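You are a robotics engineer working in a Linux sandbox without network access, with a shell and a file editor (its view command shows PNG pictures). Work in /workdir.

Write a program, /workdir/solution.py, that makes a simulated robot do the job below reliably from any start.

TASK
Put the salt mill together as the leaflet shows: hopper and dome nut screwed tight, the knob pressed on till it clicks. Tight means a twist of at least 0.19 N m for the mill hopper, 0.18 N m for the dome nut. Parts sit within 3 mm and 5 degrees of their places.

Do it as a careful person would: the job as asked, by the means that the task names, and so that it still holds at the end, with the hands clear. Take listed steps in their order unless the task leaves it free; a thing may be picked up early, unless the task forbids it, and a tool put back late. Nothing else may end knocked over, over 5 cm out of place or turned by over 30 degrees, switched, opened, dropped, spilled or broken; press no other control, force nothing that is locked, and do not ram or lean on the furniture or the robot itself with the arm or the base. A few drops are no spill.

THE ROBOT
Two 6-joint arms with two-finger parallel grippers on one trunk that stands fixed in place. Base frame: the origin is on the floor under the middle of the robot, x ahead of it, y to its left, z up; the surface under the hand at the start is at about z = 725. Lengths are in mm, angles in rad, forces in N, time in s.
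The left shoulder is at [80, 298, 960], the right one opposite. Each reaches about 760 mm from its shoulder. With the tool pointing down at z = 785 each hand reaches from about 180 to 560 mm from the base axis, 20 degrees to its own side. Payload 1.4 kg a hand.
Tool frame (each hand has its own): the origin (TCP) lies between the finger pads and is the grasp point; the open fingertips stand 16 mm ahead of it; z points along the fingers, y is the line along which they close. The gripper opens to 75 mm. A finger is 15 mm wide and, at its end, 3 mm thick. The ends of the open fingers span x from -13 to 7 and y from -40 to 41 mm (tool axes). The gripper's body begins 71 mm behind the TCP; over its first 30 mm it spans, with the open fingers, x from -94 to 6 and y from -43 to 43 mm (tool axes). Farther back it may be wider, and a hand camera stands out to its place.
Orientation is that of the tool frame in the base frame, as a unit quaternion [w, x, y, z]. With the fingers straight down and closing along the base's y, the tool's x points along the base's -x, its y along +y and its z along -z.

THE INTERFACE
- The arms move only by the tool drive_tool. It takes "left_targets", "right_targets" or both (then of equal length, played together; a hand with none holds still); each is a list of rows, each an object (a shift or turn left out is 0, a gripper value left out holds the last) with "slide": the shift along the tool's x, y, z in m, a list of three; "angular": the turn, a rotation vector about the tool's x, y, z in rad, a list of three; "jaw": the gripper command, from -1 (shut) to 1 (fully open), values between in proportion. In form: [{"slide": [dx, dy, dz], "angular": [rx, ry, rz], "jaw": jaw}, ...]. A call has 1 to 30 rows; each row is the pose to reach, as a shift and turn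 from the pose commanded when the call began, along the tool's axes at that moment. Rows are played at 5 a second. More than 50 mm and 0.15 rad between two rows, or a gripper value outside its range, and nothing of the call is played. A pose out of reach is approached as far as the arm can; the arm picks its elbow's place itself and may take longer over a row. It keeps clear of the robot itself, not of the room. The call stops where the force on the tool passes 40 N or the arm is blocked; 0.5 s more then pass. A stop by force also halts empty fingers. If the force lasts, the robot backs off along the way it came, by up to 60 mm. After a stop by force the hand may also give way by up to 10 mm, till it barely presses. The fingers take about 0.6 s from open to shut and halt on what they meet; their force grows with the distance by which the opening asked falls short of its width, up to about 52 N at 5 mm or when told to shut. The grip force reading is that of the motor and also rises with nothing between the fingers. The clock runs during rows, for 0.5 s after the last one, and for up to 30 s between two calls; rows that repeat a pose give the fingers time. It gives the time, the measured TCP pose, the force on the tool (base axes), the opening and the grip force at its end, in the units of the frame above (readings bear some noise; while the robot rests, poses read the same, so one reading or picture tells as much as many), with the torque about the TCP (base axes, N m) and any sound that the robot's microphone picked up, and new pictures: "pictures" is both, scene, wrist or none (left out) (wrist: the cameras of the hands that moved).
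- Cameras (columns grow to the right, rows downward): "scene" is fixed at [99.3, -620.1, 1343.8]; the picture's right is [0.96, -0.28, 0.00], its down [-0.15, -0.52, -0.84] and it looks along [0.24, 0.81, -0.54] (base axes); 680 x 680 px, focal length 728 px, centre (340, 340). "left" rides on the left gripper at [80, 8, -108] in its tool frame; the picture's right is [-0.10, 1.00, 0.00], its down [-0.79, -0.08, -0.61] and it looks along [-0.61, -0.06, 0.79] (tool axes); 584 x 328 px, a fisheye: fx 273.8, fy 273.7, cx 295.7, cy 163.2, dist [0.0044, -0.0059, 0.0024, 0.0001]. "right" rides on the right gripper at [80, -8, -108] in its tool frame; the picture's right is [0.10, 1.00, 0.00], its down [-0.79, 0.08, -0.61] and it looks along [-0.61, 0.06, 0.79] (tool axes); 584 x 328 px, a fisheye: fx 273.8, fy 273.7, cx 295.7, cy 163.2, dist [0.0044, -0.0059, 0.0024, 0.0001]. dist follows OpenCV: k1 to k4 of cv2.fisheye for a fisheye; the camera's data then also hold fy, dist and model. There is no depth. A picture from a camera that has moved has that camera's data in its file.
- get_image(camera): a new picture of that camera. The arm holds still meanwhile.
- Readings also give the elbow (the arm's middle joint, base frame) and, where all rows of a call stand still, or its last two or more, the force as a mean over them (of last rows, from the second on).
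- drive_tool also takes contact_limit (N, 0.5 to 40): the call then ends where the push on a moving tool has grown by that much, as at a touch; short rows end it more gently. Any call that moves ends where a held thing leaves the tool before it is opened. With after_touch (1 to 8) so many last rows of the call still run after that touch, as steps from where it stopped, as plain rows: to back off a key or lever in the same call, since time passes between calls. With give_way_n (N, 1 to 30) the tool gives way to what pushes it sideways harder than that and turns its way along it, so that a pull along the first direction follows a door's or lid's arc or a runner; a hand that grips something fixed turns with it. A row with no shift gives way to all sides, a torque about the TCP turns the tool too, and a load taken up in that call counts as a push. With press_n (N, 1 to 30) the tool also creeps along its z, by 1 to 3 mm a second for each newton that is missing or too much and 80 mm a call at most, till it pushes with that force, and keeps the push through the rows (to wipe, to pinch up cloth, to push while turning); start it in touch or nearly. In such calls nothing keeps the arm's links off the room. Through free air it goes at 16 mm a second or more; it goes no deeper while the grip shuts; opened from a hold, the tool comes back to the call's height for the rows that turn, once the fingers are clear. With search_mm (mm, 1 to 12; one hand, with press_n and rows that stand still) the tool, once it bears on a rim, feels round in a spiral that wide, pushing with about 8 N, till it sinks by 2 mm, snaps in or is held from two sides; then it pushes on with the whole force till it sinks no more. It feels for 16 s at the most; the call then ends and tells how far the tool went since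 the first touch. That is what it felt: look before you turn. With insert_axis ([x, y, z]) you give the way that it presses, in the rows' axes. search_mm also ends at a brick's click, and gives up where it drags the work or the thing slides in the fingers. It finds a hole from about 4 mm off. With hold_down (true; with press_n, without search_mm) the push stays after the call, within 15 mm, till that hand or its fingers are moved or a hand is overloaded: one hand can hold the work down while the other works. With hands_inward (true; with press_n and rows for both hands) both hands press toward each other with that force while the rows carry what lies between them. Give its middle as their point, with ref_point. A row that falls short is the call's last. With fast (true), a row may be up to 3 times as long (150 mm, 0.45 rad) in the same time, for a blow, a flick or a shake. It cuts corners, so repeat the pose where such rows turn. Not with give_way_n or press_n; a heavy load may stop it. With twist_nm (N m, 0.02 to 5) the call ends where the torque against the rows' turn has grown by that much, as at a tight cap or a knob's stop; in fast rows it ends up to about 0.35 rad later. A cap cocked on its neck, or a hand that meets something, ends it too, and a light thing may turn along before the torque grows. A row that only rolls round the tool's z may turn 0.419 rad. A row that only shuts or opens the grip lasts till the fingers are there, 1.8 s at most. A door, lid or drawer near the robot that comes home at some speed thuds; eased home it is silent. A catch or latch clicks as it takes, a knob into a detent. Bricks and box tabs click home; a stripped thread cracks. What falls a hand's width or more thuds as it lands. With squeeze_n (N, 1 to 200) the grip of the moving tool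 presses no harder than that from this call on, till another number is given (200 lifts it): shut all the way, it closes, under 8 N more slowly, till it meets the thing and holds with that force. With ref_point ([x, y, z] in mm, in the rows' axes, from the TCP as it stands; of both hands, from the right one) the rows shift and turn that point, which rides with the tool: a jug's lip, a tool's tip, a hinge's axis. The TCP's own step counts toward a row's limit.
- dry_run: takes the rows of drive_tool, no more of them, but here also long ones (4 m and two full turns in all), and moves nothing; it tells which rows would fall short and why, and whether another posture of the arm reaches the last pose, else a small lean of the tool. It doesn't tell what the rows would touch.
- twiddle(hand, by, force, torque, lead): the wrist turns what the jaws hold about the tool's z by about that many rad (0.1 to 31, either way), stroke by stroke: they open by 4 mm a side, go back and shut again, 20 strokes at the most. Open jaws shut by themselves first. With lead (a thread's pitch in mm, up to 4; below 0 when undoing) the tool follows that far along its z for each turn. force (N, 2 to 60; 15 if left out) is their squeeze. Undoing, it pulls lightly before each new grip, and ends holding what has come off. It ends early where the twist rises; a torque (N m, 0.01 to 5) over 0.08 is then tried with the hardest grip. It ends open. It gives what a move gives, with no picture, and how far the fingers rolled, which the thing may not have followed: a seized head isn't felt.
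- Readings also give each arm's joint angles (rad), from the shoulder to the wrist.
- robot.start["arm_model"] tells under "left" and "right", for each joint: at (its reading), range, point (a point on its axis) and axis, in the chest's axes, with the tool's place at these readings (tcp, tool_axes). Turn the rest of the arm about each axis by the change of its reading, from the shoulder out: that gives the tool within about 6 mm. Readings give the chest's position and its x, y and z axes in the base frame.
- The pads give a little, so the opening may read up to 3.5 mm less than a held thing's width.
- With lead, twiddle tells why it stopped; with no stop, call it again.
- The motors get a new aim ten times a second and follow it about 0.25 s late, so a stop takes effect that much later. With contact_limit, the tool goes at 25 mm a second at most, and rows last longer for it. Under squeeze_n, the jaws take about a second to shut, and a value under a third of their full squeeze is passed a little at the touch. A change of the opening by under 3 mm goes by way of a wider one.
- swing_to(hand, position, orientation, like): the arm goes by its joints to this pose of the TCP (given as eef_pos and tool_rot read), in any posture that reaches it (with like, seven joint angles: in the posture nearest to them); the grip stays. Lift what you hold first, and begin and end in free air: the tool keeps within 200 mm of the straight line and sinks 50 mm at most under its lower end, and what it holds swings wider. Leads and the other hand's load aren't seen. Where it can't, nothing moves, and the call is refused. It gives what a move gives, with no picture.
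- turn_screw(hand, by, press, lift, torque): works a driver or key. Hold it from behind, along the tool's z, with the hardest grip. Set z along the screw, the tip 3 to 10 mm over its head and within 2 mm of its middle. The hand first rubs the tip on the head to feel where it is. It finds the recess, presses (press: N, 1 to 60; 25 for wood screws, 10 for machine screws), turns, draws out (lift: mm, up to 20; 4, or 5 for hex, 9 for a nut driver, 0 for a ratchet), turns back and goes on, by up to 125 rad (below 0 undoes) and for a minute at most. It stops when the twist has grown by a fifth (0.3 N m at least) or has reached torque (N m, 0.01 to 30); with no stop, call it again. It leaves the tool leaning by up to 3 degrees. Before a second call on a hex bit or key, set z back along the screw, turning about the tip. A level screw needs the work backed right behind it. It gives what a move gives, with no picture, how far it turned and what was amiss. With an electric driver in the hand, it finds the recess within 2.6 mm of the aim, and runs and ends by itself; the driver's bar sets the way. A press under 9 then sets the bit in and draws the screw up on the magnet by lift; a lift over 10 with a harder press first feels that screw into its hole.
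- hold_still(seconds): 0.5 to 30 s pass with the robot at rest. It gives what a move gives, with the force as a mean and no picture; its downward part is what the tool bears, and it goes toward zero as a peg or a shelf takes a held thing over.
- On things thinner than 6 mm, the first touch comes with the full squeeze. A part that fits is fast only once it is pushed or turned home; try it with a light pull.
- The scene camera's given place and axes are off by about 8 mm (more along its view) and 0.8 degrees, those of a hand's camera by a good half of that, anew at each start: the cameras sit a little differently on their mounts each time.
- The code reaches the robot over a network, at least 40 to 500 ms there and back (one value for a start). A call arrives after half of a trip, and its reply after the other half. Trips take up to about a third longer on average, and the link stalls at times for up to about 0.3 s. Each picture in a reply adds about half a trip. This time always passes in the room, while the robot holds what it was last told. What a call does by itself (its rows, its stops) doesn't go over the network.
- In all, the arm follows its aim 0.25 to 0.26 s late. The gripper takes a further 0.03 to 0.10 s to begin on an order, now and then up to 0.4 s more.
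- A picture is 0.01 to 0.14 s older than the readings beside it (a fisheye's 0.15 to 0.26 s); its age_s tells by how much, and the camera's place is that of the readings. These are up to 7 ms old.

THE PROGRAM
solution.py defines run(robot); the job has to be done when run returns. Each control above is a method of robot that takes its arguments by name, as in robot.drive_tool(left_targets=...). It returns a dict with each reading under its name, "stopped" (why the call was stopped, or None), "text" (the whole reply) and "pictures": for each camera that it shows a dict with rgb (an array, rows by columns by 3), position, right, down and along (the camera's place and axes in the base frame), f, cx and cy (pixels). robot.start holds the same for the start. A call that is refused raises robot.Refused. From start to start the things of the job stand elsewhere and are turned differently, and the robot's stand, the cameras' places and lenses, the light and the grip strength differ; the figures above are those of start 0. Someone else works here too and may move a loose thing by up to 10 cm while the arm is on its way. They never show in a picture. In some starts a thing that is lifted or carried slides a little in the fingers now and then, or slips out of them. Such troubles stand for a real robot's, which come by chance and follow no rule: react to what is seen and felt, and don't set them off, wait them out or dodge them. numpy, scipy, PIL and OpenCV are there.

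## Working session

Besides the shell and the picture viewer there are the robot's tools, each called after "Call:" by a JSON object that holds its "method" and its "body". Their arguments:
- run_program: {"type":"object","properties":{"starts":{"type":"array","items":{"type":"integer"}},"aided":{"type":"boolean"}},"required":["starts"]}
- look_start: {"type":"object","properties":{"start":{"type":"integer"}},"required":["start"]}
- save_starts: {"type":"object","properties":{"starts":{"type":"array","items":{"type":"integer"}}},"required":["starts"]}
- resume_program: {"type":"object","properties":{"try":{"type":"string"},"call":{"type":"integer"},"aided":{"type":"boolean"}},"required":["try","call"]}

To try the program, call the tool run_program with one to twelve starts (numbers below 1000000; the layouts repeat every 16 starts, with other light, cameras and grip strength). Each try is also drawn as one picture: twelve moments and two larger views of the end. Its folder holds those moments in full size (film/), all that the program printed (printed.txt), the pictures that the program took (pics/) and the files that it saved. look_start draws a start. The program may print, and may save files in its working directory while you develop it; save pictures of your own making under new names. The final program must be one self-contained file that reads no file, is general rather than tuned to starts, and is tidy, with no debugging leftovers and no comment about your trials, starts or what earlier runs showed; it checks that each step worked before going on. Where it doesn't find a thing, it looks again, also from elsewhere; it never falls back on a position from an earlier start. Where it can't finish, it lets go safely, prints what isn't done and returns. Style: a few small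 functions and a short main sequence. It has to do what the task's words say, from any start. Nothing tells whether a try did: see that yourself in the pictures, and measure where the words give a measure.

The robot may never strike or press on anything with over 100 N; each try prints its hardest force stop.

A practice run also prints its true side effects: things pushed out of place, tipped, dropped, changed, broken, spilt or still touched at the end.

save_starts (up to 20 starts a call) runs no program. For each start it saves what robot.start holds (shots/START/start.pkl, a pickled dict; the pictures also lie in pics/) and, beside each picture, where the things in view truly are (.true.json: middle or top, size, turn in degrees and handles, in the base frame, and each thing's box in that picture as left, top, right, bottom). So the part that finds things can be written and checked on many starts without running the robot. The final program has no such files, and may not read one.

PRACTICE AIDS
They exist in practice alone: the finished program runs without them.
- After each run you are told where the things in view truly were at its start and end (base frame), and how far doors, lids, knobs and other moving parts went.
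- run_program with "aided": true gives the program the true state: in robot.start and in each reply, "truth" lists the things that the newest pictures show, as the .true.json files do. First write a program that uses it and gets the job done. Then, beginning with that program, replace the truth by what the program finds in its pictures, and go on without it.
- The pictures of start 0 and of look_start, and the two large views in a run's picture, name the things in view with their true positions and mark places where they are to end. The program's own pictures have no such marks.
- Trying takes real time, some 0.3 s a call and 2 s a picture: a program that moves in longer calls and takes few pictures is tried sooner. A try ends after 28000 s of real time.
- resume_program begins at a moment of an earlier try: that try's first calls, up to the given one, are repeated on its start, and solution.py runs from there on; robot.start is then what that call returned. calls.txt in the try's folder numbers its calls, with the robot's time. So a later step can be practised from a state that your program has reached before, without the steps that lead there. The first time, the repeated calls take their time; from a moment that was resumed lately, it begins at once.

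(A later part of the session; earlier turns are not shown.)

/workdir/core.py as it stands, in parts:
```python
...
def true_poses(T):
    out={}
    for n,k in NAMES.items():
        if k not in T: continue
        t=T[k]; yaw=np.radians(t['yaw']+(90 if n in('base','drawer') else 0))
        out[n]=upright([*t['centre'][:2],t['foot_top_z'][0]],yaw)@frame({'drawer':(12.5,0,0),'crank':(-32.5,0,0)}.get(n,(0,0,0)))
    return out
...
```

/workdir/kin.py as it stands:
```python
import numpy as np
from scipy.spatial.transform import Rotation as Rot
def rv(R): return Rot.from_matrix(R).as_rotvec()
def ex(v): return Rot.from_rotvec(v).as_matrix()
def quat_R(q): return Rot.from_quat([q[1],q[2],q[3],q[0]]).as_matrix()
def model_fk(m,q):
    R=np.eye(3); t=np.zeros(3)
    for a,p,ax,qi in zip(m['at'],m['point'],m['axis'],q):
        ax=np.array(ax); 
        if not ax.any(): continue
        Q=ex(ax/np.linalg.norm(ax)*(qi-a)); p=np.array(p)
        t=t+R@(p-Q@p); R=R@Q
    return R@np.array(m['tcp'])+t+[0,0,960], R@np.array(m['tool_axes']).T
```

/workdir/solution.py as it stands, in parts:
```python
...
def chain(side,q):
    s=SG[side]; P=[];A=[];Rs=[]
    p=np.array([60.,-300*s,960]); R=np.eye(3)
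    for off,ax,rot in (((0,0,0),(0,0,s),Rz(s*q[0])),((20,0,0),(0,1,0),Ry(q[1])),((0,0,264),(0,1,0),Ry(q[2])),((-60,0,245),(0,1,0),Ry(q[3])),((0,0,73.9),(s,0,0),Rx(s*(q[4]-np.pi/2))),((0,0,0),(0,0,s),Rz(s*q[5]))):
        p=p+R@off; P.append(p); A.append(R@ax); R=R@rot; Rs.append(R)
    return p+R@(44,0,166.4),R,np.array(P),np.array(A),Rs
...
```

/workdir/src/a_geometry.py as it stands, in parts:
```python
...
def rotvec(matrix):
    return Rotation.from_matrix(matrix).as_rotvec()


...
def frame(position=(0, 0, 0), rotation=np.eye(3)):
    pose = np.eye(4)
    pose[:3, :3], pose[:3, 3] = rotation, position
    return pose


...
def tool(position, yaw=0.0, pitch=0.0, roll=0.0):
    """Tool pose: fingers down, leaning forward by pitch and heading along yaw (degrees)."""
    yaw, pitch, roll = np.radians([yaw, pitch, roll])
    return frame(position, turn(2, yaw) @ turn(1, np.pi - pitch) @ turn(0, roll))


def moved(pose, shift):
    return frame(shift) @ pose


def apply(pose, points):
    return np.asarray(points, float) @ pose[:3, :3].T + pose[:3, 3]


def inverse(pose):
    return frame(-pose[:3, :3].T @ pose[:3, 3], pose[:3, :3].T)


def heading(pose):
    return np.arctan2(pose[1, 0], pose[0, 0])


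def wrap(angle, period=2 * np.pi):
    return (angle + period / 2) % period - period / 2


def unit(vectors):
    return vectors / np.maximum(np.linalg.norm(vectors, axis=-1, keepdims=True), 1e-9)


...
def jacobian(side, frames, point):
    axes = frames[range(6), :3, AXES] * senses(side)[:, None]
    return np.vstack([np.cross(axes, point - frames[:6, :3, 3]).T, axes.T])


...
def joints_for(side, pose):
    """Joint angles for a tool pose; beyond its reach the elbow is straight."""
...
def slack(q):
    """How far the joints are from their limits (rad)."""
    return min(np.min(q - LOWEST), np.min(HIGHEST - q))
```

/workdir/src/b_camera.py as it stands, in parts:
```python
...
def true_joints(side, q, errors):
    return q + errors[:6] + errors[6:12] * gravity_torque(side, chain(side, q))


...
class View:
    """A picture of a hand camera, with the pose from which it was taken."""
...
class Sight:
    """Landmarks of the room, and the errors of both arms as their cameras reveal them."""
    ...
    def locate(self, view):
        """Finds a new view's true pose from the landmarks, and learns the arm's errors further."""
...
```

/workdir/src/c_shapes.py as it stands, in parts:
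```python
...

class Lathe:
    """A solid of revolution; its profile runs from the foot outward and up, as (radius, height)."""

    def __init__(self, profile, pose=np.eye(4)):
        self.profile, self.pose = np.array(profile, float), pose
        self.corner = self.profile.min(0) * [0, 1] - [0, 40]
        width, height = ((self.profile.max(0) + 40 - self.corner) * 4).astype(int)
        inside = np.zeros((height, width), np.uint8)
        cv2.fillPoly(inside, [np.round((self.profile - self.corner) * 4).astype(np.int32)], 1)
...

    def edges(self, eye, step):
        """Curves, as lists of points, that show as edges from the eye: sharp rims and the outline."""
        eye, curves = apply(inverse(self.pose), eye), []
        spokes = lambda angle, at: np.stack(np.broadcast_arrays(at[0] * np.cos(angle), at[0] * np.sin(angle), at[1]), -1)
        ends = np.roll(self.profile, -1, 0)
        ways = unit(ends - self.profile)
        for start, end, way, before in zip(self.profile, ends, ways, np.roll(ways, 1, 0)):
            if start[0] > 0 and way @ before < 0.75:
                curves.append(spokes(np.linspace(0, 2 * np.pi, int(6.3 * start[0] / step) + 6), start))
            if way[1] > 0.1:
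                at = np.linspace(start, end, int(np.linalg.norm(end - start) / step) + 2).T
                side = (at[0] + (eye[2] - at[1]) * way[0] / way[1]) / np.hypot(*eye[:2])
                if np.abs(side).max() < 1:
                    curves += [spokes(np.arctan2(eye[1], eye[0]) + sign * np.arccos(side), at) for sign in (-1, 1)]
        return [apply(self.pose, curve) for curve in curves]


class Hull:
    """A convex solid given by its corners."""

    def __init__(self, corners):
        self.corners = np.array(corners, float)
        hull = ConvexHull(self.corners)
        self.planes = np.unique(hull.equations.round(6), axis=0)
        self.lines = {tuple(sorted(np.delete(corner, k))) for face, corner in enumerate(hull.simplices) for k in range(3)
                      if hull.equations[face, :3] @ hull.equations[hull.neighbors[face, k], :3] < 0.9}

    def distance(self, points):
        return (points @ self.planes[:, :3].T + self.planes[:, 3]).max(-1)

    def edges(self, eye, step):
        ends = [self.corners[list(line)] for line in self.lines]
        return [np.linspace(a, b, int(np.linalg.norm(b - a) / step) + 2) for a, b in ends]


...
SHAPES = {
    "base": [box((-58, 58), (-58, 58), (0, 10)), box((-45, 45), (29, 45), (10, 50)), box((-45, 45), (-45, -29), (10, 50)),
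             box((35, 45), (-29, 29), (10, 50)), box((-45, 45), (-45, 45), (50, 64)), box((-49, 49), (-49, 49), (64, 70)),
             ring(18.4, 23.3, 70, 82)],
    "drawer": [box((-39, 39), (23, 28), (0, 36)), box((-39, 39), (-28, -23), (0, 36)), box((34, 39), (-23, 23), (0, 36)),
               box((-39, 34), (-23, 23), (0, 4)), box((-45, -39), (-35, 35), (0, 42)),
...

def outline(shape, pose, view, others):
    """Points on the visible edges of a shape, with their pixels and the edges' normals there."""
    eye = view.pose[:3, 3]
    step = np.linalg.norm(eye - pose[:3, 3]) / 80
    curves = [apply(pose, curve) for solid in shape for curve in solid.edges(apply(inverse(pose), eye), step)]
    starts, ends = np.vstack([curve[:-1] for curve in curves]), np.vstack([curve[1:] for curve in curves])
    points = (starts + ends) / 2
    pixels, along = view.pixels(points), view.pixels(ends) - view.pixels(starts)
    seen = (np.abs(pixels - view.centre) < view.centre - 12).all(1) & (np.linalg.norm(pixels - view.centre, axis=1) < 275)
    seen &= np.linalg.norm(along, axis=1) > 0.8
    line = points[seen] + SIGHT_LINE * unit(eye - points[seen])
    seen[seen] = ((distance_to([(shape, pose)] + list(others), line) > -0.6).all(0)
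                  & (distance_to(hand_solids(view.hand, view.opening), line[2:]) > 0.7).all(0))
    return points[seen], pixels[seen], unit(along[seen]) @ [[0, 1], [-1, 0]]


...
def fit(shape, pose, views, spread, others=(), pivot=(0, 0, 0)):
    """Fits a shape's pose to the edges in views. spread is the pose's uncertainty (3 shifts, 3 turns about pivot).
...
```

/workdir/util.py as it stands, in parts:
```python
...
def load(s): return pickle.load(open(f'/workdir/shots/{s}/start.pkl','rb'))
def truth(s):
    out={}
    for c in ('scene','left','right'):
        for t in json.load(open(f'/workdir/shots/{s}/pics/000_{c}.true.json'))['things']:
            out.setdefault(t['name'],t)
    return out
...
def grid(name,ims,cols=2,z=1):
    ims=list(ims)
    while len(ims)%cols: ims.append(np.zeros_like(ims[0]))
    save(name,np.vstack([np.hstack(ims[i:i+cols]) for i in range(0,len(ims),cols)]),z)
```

View /workdir/v/a.png

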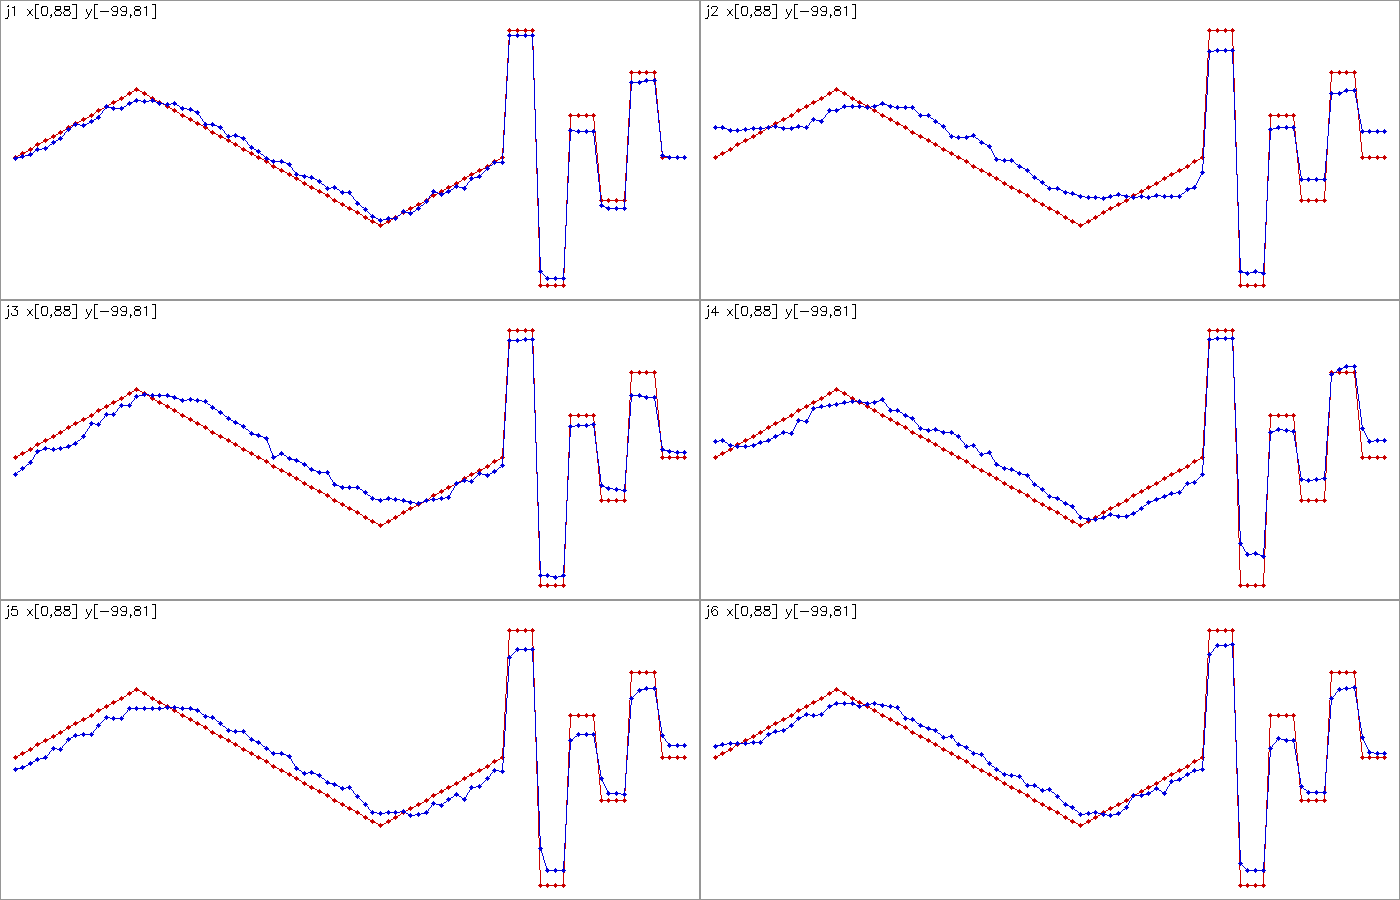

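```bash
cd /workdir; mkdir -p dev old; mv e?.py t?.py fit.py kin.py sfm*.p* old/ 2>/dev/null; cat > src/d_arm.py <<'EOF'


# ---------------------------------------------------------------- moving a soft arm

FRICTION = np.array([0.005, 0.015, 0.011, 0.011, 0.011, 0.009])


class Trouble(Exception):
    """A step did not go as planned; it may be tried again."""


def between(start, end, step, turn_step=0.1):
    """Poses on the straight way from start to end."""
    shift, spin = end[:3, 3] - start[:3, 3], rotvec(end[:3, :3] @ start[:3, :3].T)
    count = int(max(np.linalg.norm(shift) / step, np.linalg.norm(spin) / turn_step)) + 1
    return [frame(start[:3, 3] + t * shift, rot(t * spin) @ start[:3, :3]) for t in np.arange(1, count + 1) / count]


class Arm:
    """One arm. Poses are true ones; q are the motors' readings and aim is their command."""

    def __init__(self, robot, side):
        self.robot, self.side = robot, side
        self.errors, self.play = np.zeros(18), np.zeros(6)
        self.sag, self.friction = np.zeros(6), FRICTION.copy()
        self.held, self.grip = None, None
        self.read(robot.start)
        self.relax()

    def read(self, reply):
        rotation = Rotation.from_quat(np.roll(reply[f"{self.side}_tool_rot"], -1)).as_matrix()
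        self.q = joints_for(self.side, frame(reply[f"{self.side}_eef_pos"], rotation))
        self.opening = reply[f"{self.side}_grip_width"]
        self.force, self.torque = np.array(reply[f"{self.side}_force"]), np.array(reply[f"{self.side}_torque"])
        self.text = reply["text"]

    def relax(self):
        """Commands the pose in which the arm stands, which ends any push and makes the command known."""
        self.aim = np.clip(self.q + self.sag, LOWEST - 0.04, HIGHEST + 0.04)
        pose = chain(self.side, self.aim)[6]
        quaternion = np.roll(Rotation.from_matrix(pose[:3, :3]).as_quat(), 1)
        self.read(self.robot.swing_to(hand=self.side, position=pose[:3, 3].tolist(), orientation=quaternion.tolist()))

    @property
    def joints(self):
        return true_joints(self.side, self.q, self.errors) + self.play

    @property
    def pose(self):
        return chain(self.side, self.joints)[6]

    def readings_at(self, pose):
        joints = joints_for(self.side, pose)
        q = joints - (self.joints - self.q)
        return np.clip(q + joints - self.play - true_joints(self.side, q, self.errors), LOWEST, HIGHEST)

    def drive(self, aims, opening=None, **options):
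        """Plays joint commands as rows."""
        jaw = {} if opening is None else {"jaw": float(np.clip(opening / 37.5 - 1, -1, 1))}
        for first in range(0, len(aims), 30):
            part, back = aims[first:first + 30], inverse(chain(self.side, self.aim)[6])
            steps = [back @ chain(self.side, aim)[6] for aim in part]
            rows = [{"slide": (step[:3, 3] / 1000).tolist(), "angular": rotvec(step[:3, :3]).tolist(), **jaw} for step in steps]
            reply = self.robot.drive_tool(**{f"{self.side}_targets": rows}, **options)
            self.read(reply)
            self.aim = part[-1]
            if reply["stopped"]:
                self.relax()
                raise Trouble(reply["stopped"])

    def follow(self, poses, opening=None, rest=1):
        """Moves through poses, leading each joint by its friction."""
        aims, expected, travel = [self.aim], self.q, np.zeros(6)
        for q in map(self.readings_at, poses):
            moves = np.abs(q - expected) > 0.002
            way = np.sign(q - expected) * moves
            travel = np.where(way * travel < 0, 0, travel) + (q - expected) * moves
            aims.append(np.where(moves, q + self.sag + way * self.friction, aims[-1]))
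            expected = np.where(moves, q, expected)
        self.drive(aims[1:] + aims[-1:] * rest, opening)
        return travel

    def go(self, pose, step=25, opening=None):
        return self.follow(between(self.pose, pose, step, 0.08), opening)

    def nudge(self, change):
        """Turns joints by a small change, pushing on where they stick."""
        way = np.sign(change) * (np.abs(change) > 0.001)
        least = way * (self.q + change + self.sag) + 0.6 * self.friction
        aim = np.where(way, way * np.maximum(way * (self.aim + change), least), self.aim)
        self.drive([aim, aim])

    def settle(self, goal, point=(0, 0, 0), tolerance=0.5, height=1.5, tries=12):
        """Brings a point of the hand to where the goal has it; the last millimetres are made by the wrist."""
        for _ in range(tries):
            frames = chain(self.side, self.joints)
            miss = apply(goal, point) - apply(frames[6], point)
            twist = rotvec(goal[:3, :3] @ frames[6, :3, :3].T)
            if np.hypot(*miss[:2]) < tolerance and abs(miss[2]) < height and np.abs(twist).max() < 0.025:
                return True
            weights = np.r_[1 / tolerance, 1 / tolerance, 1 / height, [60] * 3]
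            slopes = jacobian(self.side, frames, apply(frames[6], point)) * weights[:, None]
            wanted = np.r_[miss, twist] * weights
            free = [3, 4, 5]
            change = np.linalg.lstsq(slopes[:, free], wanted, rcond=None)[0]
            if np.abs(wanted - slopes[:, free] @ change).max() > 0.95:
                free, change = range(6), np.linalg.solve(slopes, wanted)
            self.nudge(np.eye(6)[:, free] @ change)
        return False

    def picture(self):
        return View(self.side, self.robot.get_image(camera=self.side)["pictures"][self.side], self.opening)
EOF
cat > dev/rec.py <<'EOF'


import pickle, time, os, sys, traceback
np.set_printoptions(precision=1, suppress=True, linewidth=200)
class Rec:
    def __init__(s, robot):
        s.robot=robot; s.start=robot.start; s.Refused=robot.Refused; s.calls=[]; s.notes=[]; s.t=0; s.truth={}
        s.see(robot.start)
    def see(s,r):
        s.t=r.get('time_s',s.t)
        for t in r.get('truth') or []: s.truth[t['name']]=t
    def __getattr__(s,name):
        f=getattr(s.robot,name)
        def call(**kw):
            r=f(**kw); s.see(r); s.calls.append((name,kw,r)); return r
        return call
    def note(s,tag,**kw): s.notes.append(dict(tag=tag,call=len(s.calls),**kw))
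    def dump(s): pickle.dump(dict(start=s.start,calls=s.calls,notes=s.notes),open('log.pkl','wb'))
def run(robot):
    rec=Rec(robot)
    try: main(rec)
    except Exception: traceback.print_exc(file=sys.stdout)
    finally: rec.dump()
EOF
cat > dev/x1.py <<'EOF'
def main(robot):
    print(os.getcwd(), os.path.exists('/workdir/G0.pkl'))
    arms={s:Arm(robot,s) for s in SIGN}
    B=np.array([t for t in robot.start['truth'] if t['name']=='salt mill base'][0]['centre'],float) if any(t['name']=='salt mill base' for t in robot.start['truth']) else None
    def park(a): a.go(tool((300,-350*SIGN[a.side],1010),0,10),30)
    def snap(a,tag):
        robot.get_image(camera=a.side); robot.note(tag,side=a.side,opening=a.opening,q=a.q,aim=a.aim)
    for a in arms.values(): park(a)
    for a in arms.values():
        s=-SIGN[a.side]
        for x,y,z,yaw,pitch,roll in ((330,260,990,-45,20,15),(340,150,985,20,35,0),(330,20,985,0,5,-15),(320,60,1040,-25,30,10),(300,170,985,-5,-10,0)):
            a.follow(between(a.pose,tool((x,s*y,z),s*yaw,pitch,s*roll),30),rest=2); snap(a,'p1')
        park(a)
    B=np.array(robot.truth['salt mill base']['centre'],float)
    for a in arms.values():
        s=-SIGN[a.side]
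        a.go(tool((B[0]-150,B[1]+s*170,985),0,15),30)
        for x,y,z,yaw,pitch,roll in ((-170,170,900,0,0,0),(-180,30,890,-15,5,10),(-70,60,910,-35,25,0),(-120,120,880,25,40,-10),(-50,190,920,-10,22,15),(-110,180,900,-70,15,0)):
            p=tool((B[0]+x,B[1]+s*y,z),s*yaw,pitch,s*roll)
            a.follow(between(a.pose,p,30),rest=2); snap(a,'p2')
        rng=np.random.default_rng(1)
        for k in range(12):
            g=tool((min(B[0]-50,430)+rng.normal()*12,rng.normal()*20,rng.uniform(890,940)),-s*rng.uniform(20,55),rng.uniform(20,30))
            q0=a.q; tr=a.go(moved(g,(0,0,25))); robot.note('go',side=a.side,q=a.q,aim=a.aim,travel=tr)
            tr=a.go(g,8); e0=a.pose[:3,3]-g[:3,3]; robot.note('go',side=a.side,q=a.q,aim=a.aim,travel=tr); n=len(robot.calls)
            ok=a.settle(g,(0,0,15)); n=len(robot.calls)-n
            p0=a.pose; tr=a.go(moved(p0,(0,0,-5)),3); e1=a.pose[:3,3]-p0[:3,3]; tr=a.go(moved(p0,(0,0,-15)),3); e2=a.pose[:3,3]-p0[:3,3]
            robot.note('settle',side=a.side,e0=e0,ok=ok,n=n,e1=e1,e2=e2)
        a.go(tool((B[0]-150,B[1]+s*170,985),0,15),30)
        park(a)
EOF
cat > mk.sh <<'EOF'
#!/bin/bash
cd /workdir; cat src/*.py dev/rec.py "$@" > solution.py; python3 -m py_compile solution.py
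EOF
chmod +x mk.sh; ./mk.sh dev/x1.py; python3 - <<'EOF'
exec(open('/workdir/solution.py').read())
for B in ((450,55),(600,5),(500,155),(450,-45),(550,-45)):
  for side in SIGN:
    s=-SIGN[side]
    print(B,side,[round(slack(joints_for(side,tool((B[0]+x,B[1]+s*y,z),s*yaw,pitch,s*roll))),2) for x,y,z,yaw,pitch,roll in ((-170,170,900,0,0,0),(-180,30,890,-15,5,10),(-70,60,910,-35,25,0),(-120,120,880,25,40,-10),(-50,190,920,-10,22,15),(-110,180,900,-70,15,0))])
print([round(slack(joints_for('left',tool((x,y,z),yaw,pitch,roll))),2) for x,y,z,yaw,pitch,roll in ((330,260,990,-45,20,15),(340,150,985,20,35,0),(330,20,985,0,5,-15),(320,60,1040,-25,30,10),(300,170,985,-5,-10,0),(300,350,1010,0,10,0))])
EOF
```

```text
(450, 55) left [np.float64(0.48), np.float64(0.65), np.float64(0.87), np.float64(0.72), np.float64(0.75), np.float64(0.6)]
(450, 55) right [np.float64(0.45), np.float64(0.58), np.float64(0.79), np.float64(0.45), np.float64(0.82), np.float64(0.65)]
(600, 5) left [np.float64(0.25), np.float64(0.35), np.float64(0.52), np.float64(0.67), np.float64(0.49), np.float64(0.38)]
(600, 5) right [np.float64(0.24), np.float64(0.33), np.float64(0.48), np.float64(0.64), np.float64(0.5), np.float64(0.38)]
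(500, 155) left [np.float64(0.45), np.float64(0.6), np.float64(0.82), np.float64(0.61), np.float64(0.57), np.float64(0.49)]
(500, 155) right [np.float64(0.27), np.float64(0.24), np.float64(0.33), np.float64(0.1), np.float64(0.72), np.float64(0.52)]
(450, -45) left [np.float64(0.45), np.float64(0.59), np.float64(0.8), np.float64(0.48), np.float64(0.82), np.float64(0.64)]
(450, -45) right [np.float64(0.47), np.float64(0.65), np.float64(0.87), np.float64(0.73), np.float64(0.76), np.float64(0.61)]
(550, -45) left [np.float64(0.32), np.float64(0.41), np.float64(0.62), np.float64(0.54), np.float64(0.65), np.float64(0.5)]
(550, -45) right [np.float64(0.38), np.float64(0.51), np.float64(0.73), np.float64(0.78), np.float64(0.62), np.float64(0.49)]
[np.float64(0.17), np.float64(0.53), np.float64(-0.32), np.float64(0.52), np.float64(-0.04), np.float64(0.19)]
```

```bash
cd /workdir; sed -i 's/(330,20,985,0,5,-15)/(330,30,975,0,12,10)/; s/(300,170,985,-5,-10,0)/(330,170,965,-5,-5,0)/' dev/x1.py; ./mk.sh dev/x1.py; python3 - <<'EOF'
exec(open('/workdir/solution.py').read())
for x,y,z,yaw,pitch,roll in ((330,30,975,0,12,10),(330,170,965,-5,-5,0)): print(joints_for('left',tool((x,y,z),yaw,pitch,roll))*100)
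EOF
```

```text
[ 71.3  29.5 150.4 107.1 157.3  69.4]
[ 39.1  34.3 149.9 138.2 154.5  30.2]
```

Call:
{"method": "run_program", "body": {"starts": [0,6,9], "aided": true}}

```text
start 0: the program ran to its end; ended at 396 s after 270 calls; force stops 0; side effects: none; picture: runs/009_start0/film.png
truly, at the start (base frame, mm): mill drawer middle [287.0, 265.0, 746.0], turned -164.0 degrees; burr ring middle [379.0, 165.0, 735.0], turned -90.0 degrees; mill spindle middle [386.0, 281.0, 791.0], turned -80.0 degrees; hopper lid middle [465.0, -87.0, 737.0], turned -145.0 degrees; thrust collar middle [266.0, -101.0, 729.0], turned 71.0 degrees; mill crank middle [382.0, -79.0, 735.0], turned -107.0 degrees; mill hopper middle [303.0, 149.0, 752.0], turned 112.0 degrees; dome nut middle [294.0, 32.0, 735.0], turned -20.0 degrees; crank knob middle [505.0, -179.0, 742.0], turned -73.0 degrees; ale bottle middle [365.0, 390.0, 828.0], turned -104.0 degrees; ale bottle middle [470.0, 390.0, 828.0], turned -95.0 degrees; spindle rest middle [386.0, 281.0, 733.0], turned -80.0 degrees; ale bottle middle [365.0, 490.0, 828.0], turned -82.0 degrees; ale bottle middle [470.0, 490.0, 828.0], turned -70.0 degrees; handle end cap middle [280.0, 445.0, 734.0], turned -90.0 degrees; salt mill base middle [450.0, 55.0, 766.0], turned -90.0 degrees
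truly, at the end (base frame, mm): mill drawer middle [287.0, 265.0, 746.0], turned -164.0 degrees; burr ring middle [379.0, 165.0, 735.0], turned -90.0 degrees; mill spindle middle [386.0, 281.0, 791.0], turned -80.0 degrees; hopper lid middle [465.0, -87.0, 737.0], turned -145.0 degrees; thrust collar middle [266.0, -101.0, 729.0], turned 71.0 degrees; mill crank middle [382.0, -79.0, 735.0], turned -107.0 degrees; mill hopper middle [303.0, 149.0, 752.0], turned 112.0 degrees; dome nut middle [294.0, 32.0, 735.0], turned -20.0 degrees; crank knob middle [505.0, -179.0, 742.0], turned -73.0 degrees; ale bottle middle [365.0, 390.0, 828.0], turned -104.0 degrees; ale bottle middle [365.0, 490.0, 828.0], turned -82.0 degrees; ale bottle middle [470.0, 390.0, 828.0], turned -95.0 degrees; handle end cap middle [280.0, 445.0, 734.0], turned -90.0 degrees; spindle rest middle [386.0, 281.0, 733.0], turned -80.0 degrees; ale bottle middle [470.0, 490.0, 828.0], turned -70.0 degrees; linen tray middle [548.0, -437.0, 762.0], turned -90.0 degrees
/workdir/runs/009_start0 True

start 6: the program ran to its end; ended at 411 s after 275 calls; force stops 0; side effects: none; picture: runs/009_start6/film.png
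truly, at the start (base frame, mm): mill drawer middle [474.0, 154.0, 746.0], turned 38.0 degrees; burr ring middle [656.0, 101.0, 735.0], turned -76.0 degrees; mill spindle middle [618.0, 200.0, 791.0], turned -117.0 degrees; hopper lid middle [570.0, -121.0, 737.0], turned 149.0 degrees; thrust collar middle [422.0, -192.0, 729.0], turned -13.0 degrees; mill crank middle [467.0, 45.0, 735.0], turned -23.0 degrees; mill hopper middle [471.0, -74.0, 752.0], turned -52.0 degrees; dome nut middle [517.0, -204.0, 735.0], turned 142.0 degrees; crank knob middle [460.0, -248.0, 742.0], turned 12.0 degrees; ale bottle middle [515.0, 340.0, 828.0], turned -104.0 degrees; salt mill base middle [600.0, 5.0, 766.0], turned -90.0 degrees; handle end cap middle [430.0, 395.0, 734.0], turned -90.0 degrees; spindle rest middle [618.0, 200.0, 733.0], turned -117.0 degrees; ale bottle middle [620.0, 340.0, 828.0], turned -95.0 degrees; ale bottle middle [515.0, 440.0, 828.0], turned -82.0 degrees
truly, at the end (base frame, mm): mill drawer middle [474.0, 154.0, 746.0], turned 38.0 degrees; burr ring middle [656.0, 101.0, 735.0], turned -76.0 degrees; mill spindle middle [618.0, 200.0, 791.0], turned -117.0 degrees; hopper lid middle [570.0, -121.0, 737.0], turned 149.0 degrees; thrust collar middle [422.0, -192.0, 729.0], turned -13.0 degrees; mill crank middle [467.0, 45.0, 735.0], turned -23.0 degrees; mill hopper middle [471.0, -74.0, 752.0], turned -52.0 degrees; dome nut middle [517.0, -204.0, 735.0], turned 142.0 degrees; crank knob middle [460.0, -248.0, 742.0], turned 12.0 degrees; ale bottle middle [515.0, 340.0, 828.0], turned -104.0 degrees; handle end cap middle [430.0, 395.0, 734.0], turned -90.0 degrees; ale bottle middle [515.0, 440.0, 828.0], turned -82.0 degrees;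 ale bottle middle [620.0, 340.0, 828.0], turned -95.0 degrees; ale bottle middle [620.0, 440.0, 828.0], turned -70.0 degrees
/workdir/runs/009_start6 True

start 9: the program ran to its end; ended at 371 s after 285 calls; force stops 0; side effects: none; picture: runs/009_start9/film.png
truly, at the start (base frame, mm): mill drawer middle [369.0, 106.0, 746.0], turned 82.0 degrees; burr ring middle [537.0, 215.0, 735.0], turned -85.0 degrees; mill spindle middle [515.0, 310.0, 791.0], turned -68.0 degrees; hopper lid middle [435.0, -4.0, 737.0], turned -106.0 degrees; thrust collar middle [539.0, -77.0, 729.0], turned 77.0 degrees; mill crank middle [441.0, -94.0, 735.0], turned 150.0 degrees; mill hopper middle [423.0, 242.0, 752.0], turned 90.0 degrees; dome nut middle [368.0, 25.0, 735.0], turned -76.0 degrees; crank knob middle [317.0, 15.0, 742.0], turned -73.0 degrees; ale bottle middle [415.0, 440.0, 828.0], turned -104.0 degrees; ale bottle middle [520.0, 440.0, 828.0], turned -95.0 degrees; spindle rest middle [515.0, 310.0, 733.0], turned -68.0 degrees; ale bottle middle [415.0, 540.0, 828.0], turned -82.0 degrees; handle end cap middle [330.0, 495.0, 734.0], turned -90.0 degrees; salt mill base middle [500.0, 105.0, 766.0], turned -90.0 degrees; ale bottle middle [520.0, 540.0, 828.0], turned -70.0 degrees
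truly, at the end (base frame, mm): mill drawer middle [369.0, 106.0, 746.0], turned 82.0 degrees; burr ring middle [537.0, 215.0, 735.0], turned -85.0 degrees; mill spindle middle [515.0, 310.0, 791.0], turned -68.0 degrees; hopper lid middle [435.0, -4.0, 737.0], turned -106.0 degrees; thrust collar middle [539.0, -77.0, 729.0], turned 77.0 degrees; mill crank middle [441.0, -94.0, 735.0], turned 150.0 degrees; mill hopper middle [423.0, 242.0, 752.0], turned 90.0 degrees; dome nut middle [368.0, 25.0, 735.0], turned -76.0 degrees; crank knob middle [317.0, 15.0, 742.0], turned -73.0 degrees; ale bottle middle [415.0, 440.0, 828.0], turned -104.0 degrees; ale bottle middle [415.0, 540.0, 828.0], turned -82.0 degrees; handle end cap middle [330.0, 495.0, 734.0], turned -90.0 degrees; ale bottle middle [520.0, 440.0, 828.0], turned -95.0 degrees; ale bottle middle [520.0, 540.0, 828.0], turned -70.0 degrees; spindle rest middle [515.0, 310.0, 733.0], turned -68.0 degrees; linen tray middle [598.0, -387.0, 762.0], turned -90.0 degrees
/workdir/runs/009_start9 True
```

```bash
ls /workdir/runs
```

```text
002_start10
003_start0
004_start0
004_start3
005_start0
005_start3
006_start0
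007_start0
008_start0
009_start0
009_start6
009_start9
```

```bash
cd /workdir; for s in 0 6 9; do ls -l --time-style=full-iso runs/009_start$s | awk '{print $7,$9}' | tr '\n' ' '; echo; ls -l --time-style=full-iso runs/009_start$s/pics | awk '{print $7}' | sed -n '2p;30p;$p' | tr '\n' ' '; echo; done; cat > t.py <<'EOF'
from core import *
pan=[]
for s in (0,6,9):
    D=pickle.load(open(f'runs/009_start{s}/log.pkl','rb'))
    for side in SIGN:
        G=[n for n in D['notes'] if n['tag']=='go' and n['side']==side]
        off=np.array([n['aim']-n['q'] for n in G])*1000; tr=np.array([n['travel'] for n in G])*1000
        out=[]
        for j in range(6):
            m=np.abs(tr[:,j])>12; A=np.c_[np.ones(m.sum()),np.sign(tr[m,j])]; c=np.linalg.lstsq(A,off[m,j],rcond=None)[0]
            out.append('%5.1f±%4.1f(%.1f)'%(c[0],c[1],(off[m,j]-A@c).std()))
        print(s,side,*out)
        N=[n for n in D['notes'] if n['tag']=='settle' and n['side']==side]
        print('   n',[n['n'] for n in N],'e0',np.array([n['e0'] for n in N]).mean(0),np.array([n['e0'] for n in N]).std(0),'e1',np.array([n['e1'] for n in N]).mean(0),np.array([n['e1'] for n in N]).std(0),'e2',np.array([n['e2'] for n in N]).mean(0),np.array([n['e2'] for n in N]).std(0))
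print(D['calls'][5][2]['text'])
EOF
python3 t.py
```

```text
  00:00:00.000000000 calls.txt 19:55:17.466263565 film 00:00:00.000000000 film.png 19:54:46.330263565 log.pkl 19:51:53.549458299 pics 19:45:50.038263565 printed.txt 19:45:48.502349726 solution.py 
00:00:00.000000000 00:00:00.000000000 00:00:00.000000000 
  00:00:00.000000000 calls.txt 19:55:25.742263565 film 00:00:00.000000000 film.png 19:54:54.854263565 log.pkl 19:51:37.057664268 pics 19:45:42.626263565 printed.txt 19:45:41.255926213 solution.py 
00:00:00.000000000 00:00:00.000000000 00:00:00.000000000 
  00:00:00.000000000 calls.txt 19:54:58.550263565 film 00:00:00.000000000 film.png 19:54:27.694263565 log.pkl 19:51:31.137371316 pics 19:45:45.670263565 printed.txt 19:45:44.046443068 solution.py 
00:00:00.000000000 00:00:00.000000000 00:00:00.000000000 
0 left  -0.8± 4.2(1.6)   0.7±19.6(4.6)  -0.5±15.5(7.1)  -1.4±15.4(4.7)  -0.6±12.3(2.1)  -1.4±13.5(2.0)
   n [6, 1, 7, 4, 5, 10, 1, 7, 7, 3, 6, 2] e0 [-0.07 -0.06  2.36] [1.1  0.91 2.  ] e1 [-0.2   0.21 -3.72] [0.63 0.83 2.01] e2 [  0.34  -0.52 -11.63] [0.34 0.5  0.99]
0 right  -1.3± 3.3(1.7)  -0.8±23.9(4.4)  -3.1±14.0(6.9)  -0.3±13.9(5.4)   0.9±11.4(1.7)  -0.6±13.3(2.2)
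   n [2, 4, 7, 4, 2, 1, 5, 7, 4, 4, 12, 7] e0 [-0.28 -0.46  1.91] [0.85 0.81 1.91] e1 [-0.59 -0.57 -4.55] [0.89 0.71 1.64] e2 [  0.18   0.23 -12.41] [0.74 0.57 0.88]
6 left   0.2± 4.6(2.4)   0.6±24.0(4.3)  -0.5±12.8(8.2)   1.8±15.1(5.7)   0.9±11.7(2.4)   0.1±14.3(2.4)
   n [5, 1, 12, 4, 3, 3, 0, 9, 1, 1, 2, 7] e0 [0.06 0.01 0.88] [0.75 0.47 1.6 ] e1 [ 0.22 -0.36 -3.99] [0.87 0.6  2.05] e2 [  0.62  -0.45 -12.21] [0.44 0.35 1.83]
6 right  -1.0± 2.6(1.8)   0.1±25.9(4.3)  -0.2±14.3(8.1)  -1.4±11.5(6.8)   1.3±10.6(2.7)   1.0±12.6(2.4)
   n [8, 12, 12, 3, 2, 6, 1, 5, 6, 10, 8, 2] e0 [0.09 0.11 1.26] [0.58 0.77 3.05] e1 [ 0.17  0.2  -3.84] [0.86 0.52 1.72] e2 [  0.43   0.62 -12.02] [0.58 0.55 1.15]
9 left   0.6± 3.3(1.2)  -1.4±24.1(4.1)  -0.0±17.3(5.8)  -0.2±15.4(4.5)   1.5±13.8(2.7)   1.0±12.5(1.7)
   n [3, 6, 2, 4, 5, 8, 1, 6, 7, 6, 10, 4] e0 [ 0.08 -0.84  2.8 ] [0.56 0.82 1.8 ] e1 [ 0.33 -0.42 -2.58] [0.43 0.51 1.24] e2 [  0.52  -0.88 -11.64] [0.52 0.36 1.24]
9 right  -2.1± 5.7(1.6)   0.0±20.4(3.4)  -1.4±15.2(5.9)   1.2±16.4(4.3)  -0.7±10.8(2.8)  -1.5±14.2(2.3)
   n [11, 8, 7, 8, 1, 5, 10, 10, 0, 5, 1, 5] e0 [-0.69  0.4   1.25] [1.09 0.55 1.6 ] e1 [-0.27 -0.22 -3.6 ] [0.74 0.53 1.84] e2 [  0.03   0.02 -12.47] [0.82 0.72 1.27]
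taken
```

```bash
cd /workdir; rm cal0.pkl; sed -i 's/\[a-c\]_/[a-y]_/' core.py; cat >> core.py <<'EOF'
def log(run): return pickle.load(open(f'/workdir/runs/{run}/log.pkl','rb'))
def all_truth(D,upto=None):
    T={}
    for r in [D['start']]+[c[2] for c in D['calls'][:upto]]:
        for t in r.get('truth') or []: T[t['name']]=t
    return T
def views_of(D,tags):
    return [View(n['side'],D['calls'][n['call']-1][2]['pictures'][n['side']],n['opening']) for n in D['notes'] if n['tag'] in tags]
EOF
cat > t.py <<'EOF'
from core import *
for s in (0,6,9):
    D=log(f'009_start{s}'); t=time.time(); V=views_of(D,('p1','p2')); t1=time.time()
    S=Sight(V); print(s,'views %.1f BA %.1f'%(t1-t,time.time()-t1),len(set(S.owner)),'on table',(np.abs(S.points[np.unique(S.owner),2]-725)<3).sum())
    for side in SIGN: print('  ',side,S.errors[side][:12]*1000,S.errors[side][12:15],S.errors[side][15:]*1000)
    pickle.dump((S,V),open(f'/tmp/cal{s}.pkl','wb'))
    if s==6: grid('a',[v.rgb for v in V[:5]+V[10:16]+V[-1:]],3,0.8)
EOF
python3 t.py
```

```text
0 views 2.7 BA 18.1 620 on table 54
   left [  4.28  -2.64   5.17  36.85   2.06 -60.51   0.     0.74   0.53   7.8    6.33  -0.  ] [-3.71 -1.21  3.51] [ 3.26 -4.32  1.14]
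   right [16.36 -7.08 -5.85 33.69 51.57 95.03  0.    1.24  2.56  6.91 11.36 -0.  ] [ 2.81  3.19 -2.08] [ 6.03 -3.48  0.43]
6 views 2.6 BA 14.5 452 on table 64
   left [26.24 -8.89  4.72 19.69 11.59 26.85  0.    0.85  0.4   8.57  7.26 -0.  ] [-5.79 -1.84  1.47] [-4.37 -8.16  0.02]
   right [-24.72   1.94   2.02  66.18  -7.33 -47.65   0.     0.35   1.4   12.77   8.27  -0.  ] [-1.74  7.28  0.99] [ 2.82 -1.07 -2.68]
9 views 2.4 BA 15.0 630 on table 59
   left [ 38.67   3.9    4.1  -37.54  36.78   9.68   0.     0.77  -0.14   0.96  11.26  -0.  ] [-6.6   2.77  0.82] [ 1.83 -7.24 -1.03]
   right [-13.47  12.   -12.19  31.9   26.29 -15.23   0.     0.38   1.03   5.99  16.59  -0.  ] [ 10.04   1.92 -11.14] [ 6.24  3.49 -0.93]
```

View /workdir/v/a.png

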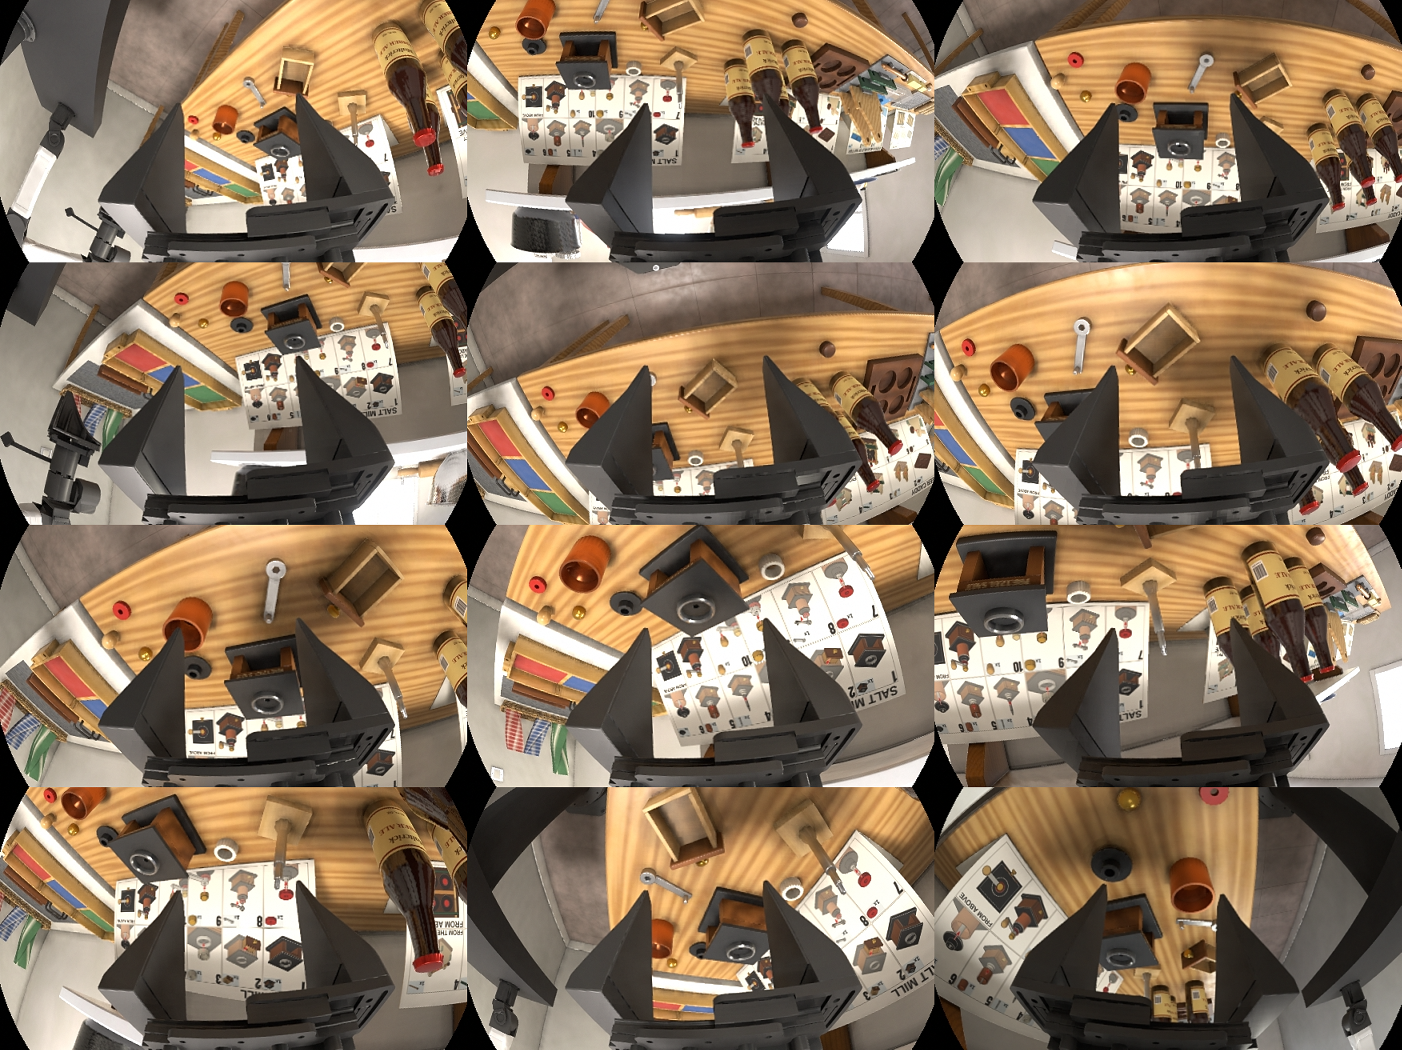

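```bash
cd /workdir; python3 - <<'EOF'
import re
s=open('src/c_shapes.py').read()
a=s.index('    def edges(self, eye, step):\n        """Curves'); b=s.index('class Hull:')
s=s[:a]+'''    def edges(self, eye, step):
        """Short lines, as pairs of points, that show as edges from the eye: sharp rims and the outline."""
        eye, lines = apply(inverse(self.pose), eye), [np.zeros((0, 2, 3))]
        spokes = lambda angle, at: np.stack(np.broadcast_arrays(at[0] * np.cos(angle), at[0] * np.sin(angle), at[1]), -1)
        grazing = lambda at, way: at[0] * way[1] + (eye[2] - at[1]) * way[0]
        bearing, away = np.arctan2(eye[1], eye[0]), np.hypot(*eye[:2]) + 1e-6
        ends = np.roll(self.profile, -1, 0)
        ways = unit(ends - self.profile)
        for start, end, way, before in zip(self.profile, ends, ways, np.roll(ways, 1, 0)):
            if start[0] > 0:
                angles = np.linspace(0, 2 * np.pi, int(6.3 * start[0] / step) + 6)
                facing = [away * np.cos(angles[1:] - angles[1] / 2) * w[1] > grazing(start, w) for w in (way, before)]
                lines.append(pairs(spokes(bearing + angles, start))[(facing[0] != facing[1]) | (way @ before < 0.6)])
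            if way[1] > 0.1:
                at = np.linspace(start, end, int(np.linalg.norm(end - start) / step) + 2).T
                side = grazing(at, way) / (away * way[1])
                if np.abs(side).max() < 1:
                    lines += [pairs(spokes(bearing + sign * np.arccos(side), at)) for sign in (-1, 1)]
        return apply(self.pose, np.vstack(lines))


'''+s[b:]
s=s.replace('''        return [np.linspace(a, b, int(np.linalg.norm(b - a) / step) + 2) for a, b in ends]''','''        return np.vstack([pairs(np.linspace(a, b, int(np.linalg.norm(b - a) / step) + 2)) for a, b in ends])''')
s=s.replace('''class Lathe:''','''def pairs(curve):
    return np.stack([curve[:-1], curve[1:]], 1)


class Lathe:''')
s=s.replace('''def outline(shape, pose, view, others):''','''def edges_of(shape, pose, eye, step):
    return apply(pose, np.vstack([solid.edges(apply(inverse(pose), eye), step) for solid in shape])).transpose(1, 0, 2)


def outline(shape, pose, view, others):''')
s=s.replace('''    step = np.linalg.norm(eye - pose[:3, 3]) / 80
    curves = [apply(pose, curve) for solid in shape for curve in solid.edges(apply(inverse(pose), eye), step)]
    starts, ends = np.vstack([curve[:-1] for curve in curves]), np.vstack([curve[1:] for curve in curves])
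''','''    starts, ends = edges_of(shape, pose, eye, np.linalg.norm(eye - pose[:3, 3]) / 80)
''')
open('src/c_shapes.py','w').write(s)
EOF
cat > t.py <<'EOF'
from core import *
D=log('009_start0'); V=views_of(D,('p1','p2'))
def old(run,sel=lambda l:True):
    out=[]
    for l in pickle.load(open(f'runs/{run}/log.pkl','rb'))['log']:
        if sel(l): v=View(l['side'],l['pic'],l['w']); v.tag=l['tag']; out.append(v)
    return out
V5=old('005_start0')[::3]
S=Sight(V+V5)
for side in SIGN: print('  ',side,S.errors[side][:12]*1000,S.errors[side][12:15],S.errors[side][15:]*1000)
W=old('007_start0',lambda l:l['tag']!='hand')+old('006_start0',lambda l:l['tag']=='base')
for w in W: S.locate(w)
print([(i,w.tag,w.support) for i,w in enumerate(W)])
pickle.dump((S,V,W),open('/tmp/big0.pkl','wb'))
EOF
python3 t.py; cat > t2.py <<'EOF'
from core import *
S,V,W=pickle.load(open('/tmp/big0.pkl','rb')); T=true_poses(truth(0))
G={n:moved(p,[-9,1.5,0]) for n,p in T.items()}; ims=[]
for n in G:
    oth=[(SHAPES[k],G[k]) for k in G if k!=n]; sp=np.array([3,3,1.5,0,0,0.03*(n in('base','drawer','crank','spindle rest'))])
    for nm,vs in (('all',V),('close',[w for w in W if np.linalg.norm(w.pose[:3,3]-G[n][:3,3])<230])):
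        t=time.time(); p,q=fit(SHAPES[n],G[n],vs,sp,oth); print(n,nm,len(vs),p[:3,3]-T[n][:3,3],'%.1f q %.2f t %.1f'%(np.degrees(wrap(heading(p)-heading(T[n]))),q,time.time()-t))
    G[n]=p
pickle.dump(G,open('/tmp/G0.pkl','wb'))
EOF
python3 t2.py
```

```text
   left [  4.15  -2.28   4.56  42.06   5.84 -60.39   0.     0.94  -0.01   7.73  14.77  -0.  ] [-3.72 -1.18  2.78] [ 7.18 -5.02  1.13]
   right [17.29 -4.56 -8.29 37.19 50.94 95.89  0.    1.2   2.01  9.51 14.64 -0.  ] [ 2.97  2.69 -1.9 ] [ 4.46 -3.23  0.58]
[(0, 'thrust collar', 11), (1, 'thrust collar', 65), (2, 'thrust collar', 10), (3, 'dome nut', 28), (4, 'dome nut', 74), (5, 'dome nut', 11), (6, 'mill crank', 21), (7, 'mill crank', 26), (8, 'mill crank', 46), (9, 'hopper lid', 32), (10, 'hopper lid', 46), (11, 'hopper lid', 18), (12, 'crank knob', 102), (13, 'crank knob', 22), (14, 'mill hopper', 34), (15, 'mill hopper', 75), (16, 'mill hopper', 27), (17, 'burr ring', 28), (18, 'burr ring', 8), (19, 'burr ring', 21), (20, 'mill spindle', 83), (21, 'mill spindle', 110), (22, 'mill spindle', 129), (23, 'mill spindle', 70), (24, 'mill spindle', 89), (25, 'mill drawer', 14), (26, 'mill drawer', 29), (27, 'mill drawer', 47), (28, 'base', 181), (29, 'base', 98), (30, 'base', 93), (31, 'base', 139), (32, 'base', 113), (33, 'base', 89)]
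base all 22 [-12.71   0.77  -1.26] 0.0 q 0.55 t 11.7
base close 8 [-12.65   1.27  -0.79] -0.3 q 0.47 t 7.6
drawer all 22 [-13.09   1.04  -0.33] 0.1 q 0.64 t 2.8
drawer close 14 [-12.89   1.75  -0.94] 0.1 q 0.60 t 2.2
burr ring all 22 [-13.23   0.41  -2.35] -0.0 q 0.76 t 0.9
burr ring close 14 [-13.07   0.5   -2.34] -0.0 q 0.64 t 0.8
spindle all 22 [-12.27   1.56  -1.82] -0.0 q 0.52 t 1.1
spindle close 9 [-11.56   2.    -1.95] 0.0 q 0.39 t 0.7
spindle rest all 22 [-13.26   1.09  -2.32] -0.4 q 0.76 t 0.8
spindle rest close 9 [-13.09   1.44  -2.76] -0.4 q 0.58 t 0.5
hopper all 22 [-13.09   0.29  -0.63] 0.0 q 0.56 t 2.0
hopper close 17 [-12.84   0.42  -1.1 ] -0.0 q 0.37 t 2.2
lid all 22 [-13.73   0.81  -2.44] -0.0 q 0.70 t 2.5
lid close 7 [-13.68   1.04  -1.43] -0.0 q 0.52 t 1.8
collar all 22 [-13.8    0.56   0.04] 0.0 q 0.78 t 0.5
collar close 14 [-13.9    0.65   0.1 ] 0.0 q 0.53 t 0.4
crank all 22 [-13.1    2.29  -0.9 ] -0.3 q 0.64 t 1.3
crank close 14 [-13.11   2.25  -0.8 ] -0.6 q 0.44 t 1.7
dome nut all 22 [-13.13   0.83  -0.56] 0.0 q 0.70 t 0.4
dome nut close 17 [-13.22   1.08  -0.66] 0.0 q 0.59 t 0.4
knob all 22 [-12.74   0.74  -1.92] -0.0 q 0.71 t 0.6
knob close 6 [-12.04   0.62  -2.7 ] -0.0 q 0.64 t 0.3
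```

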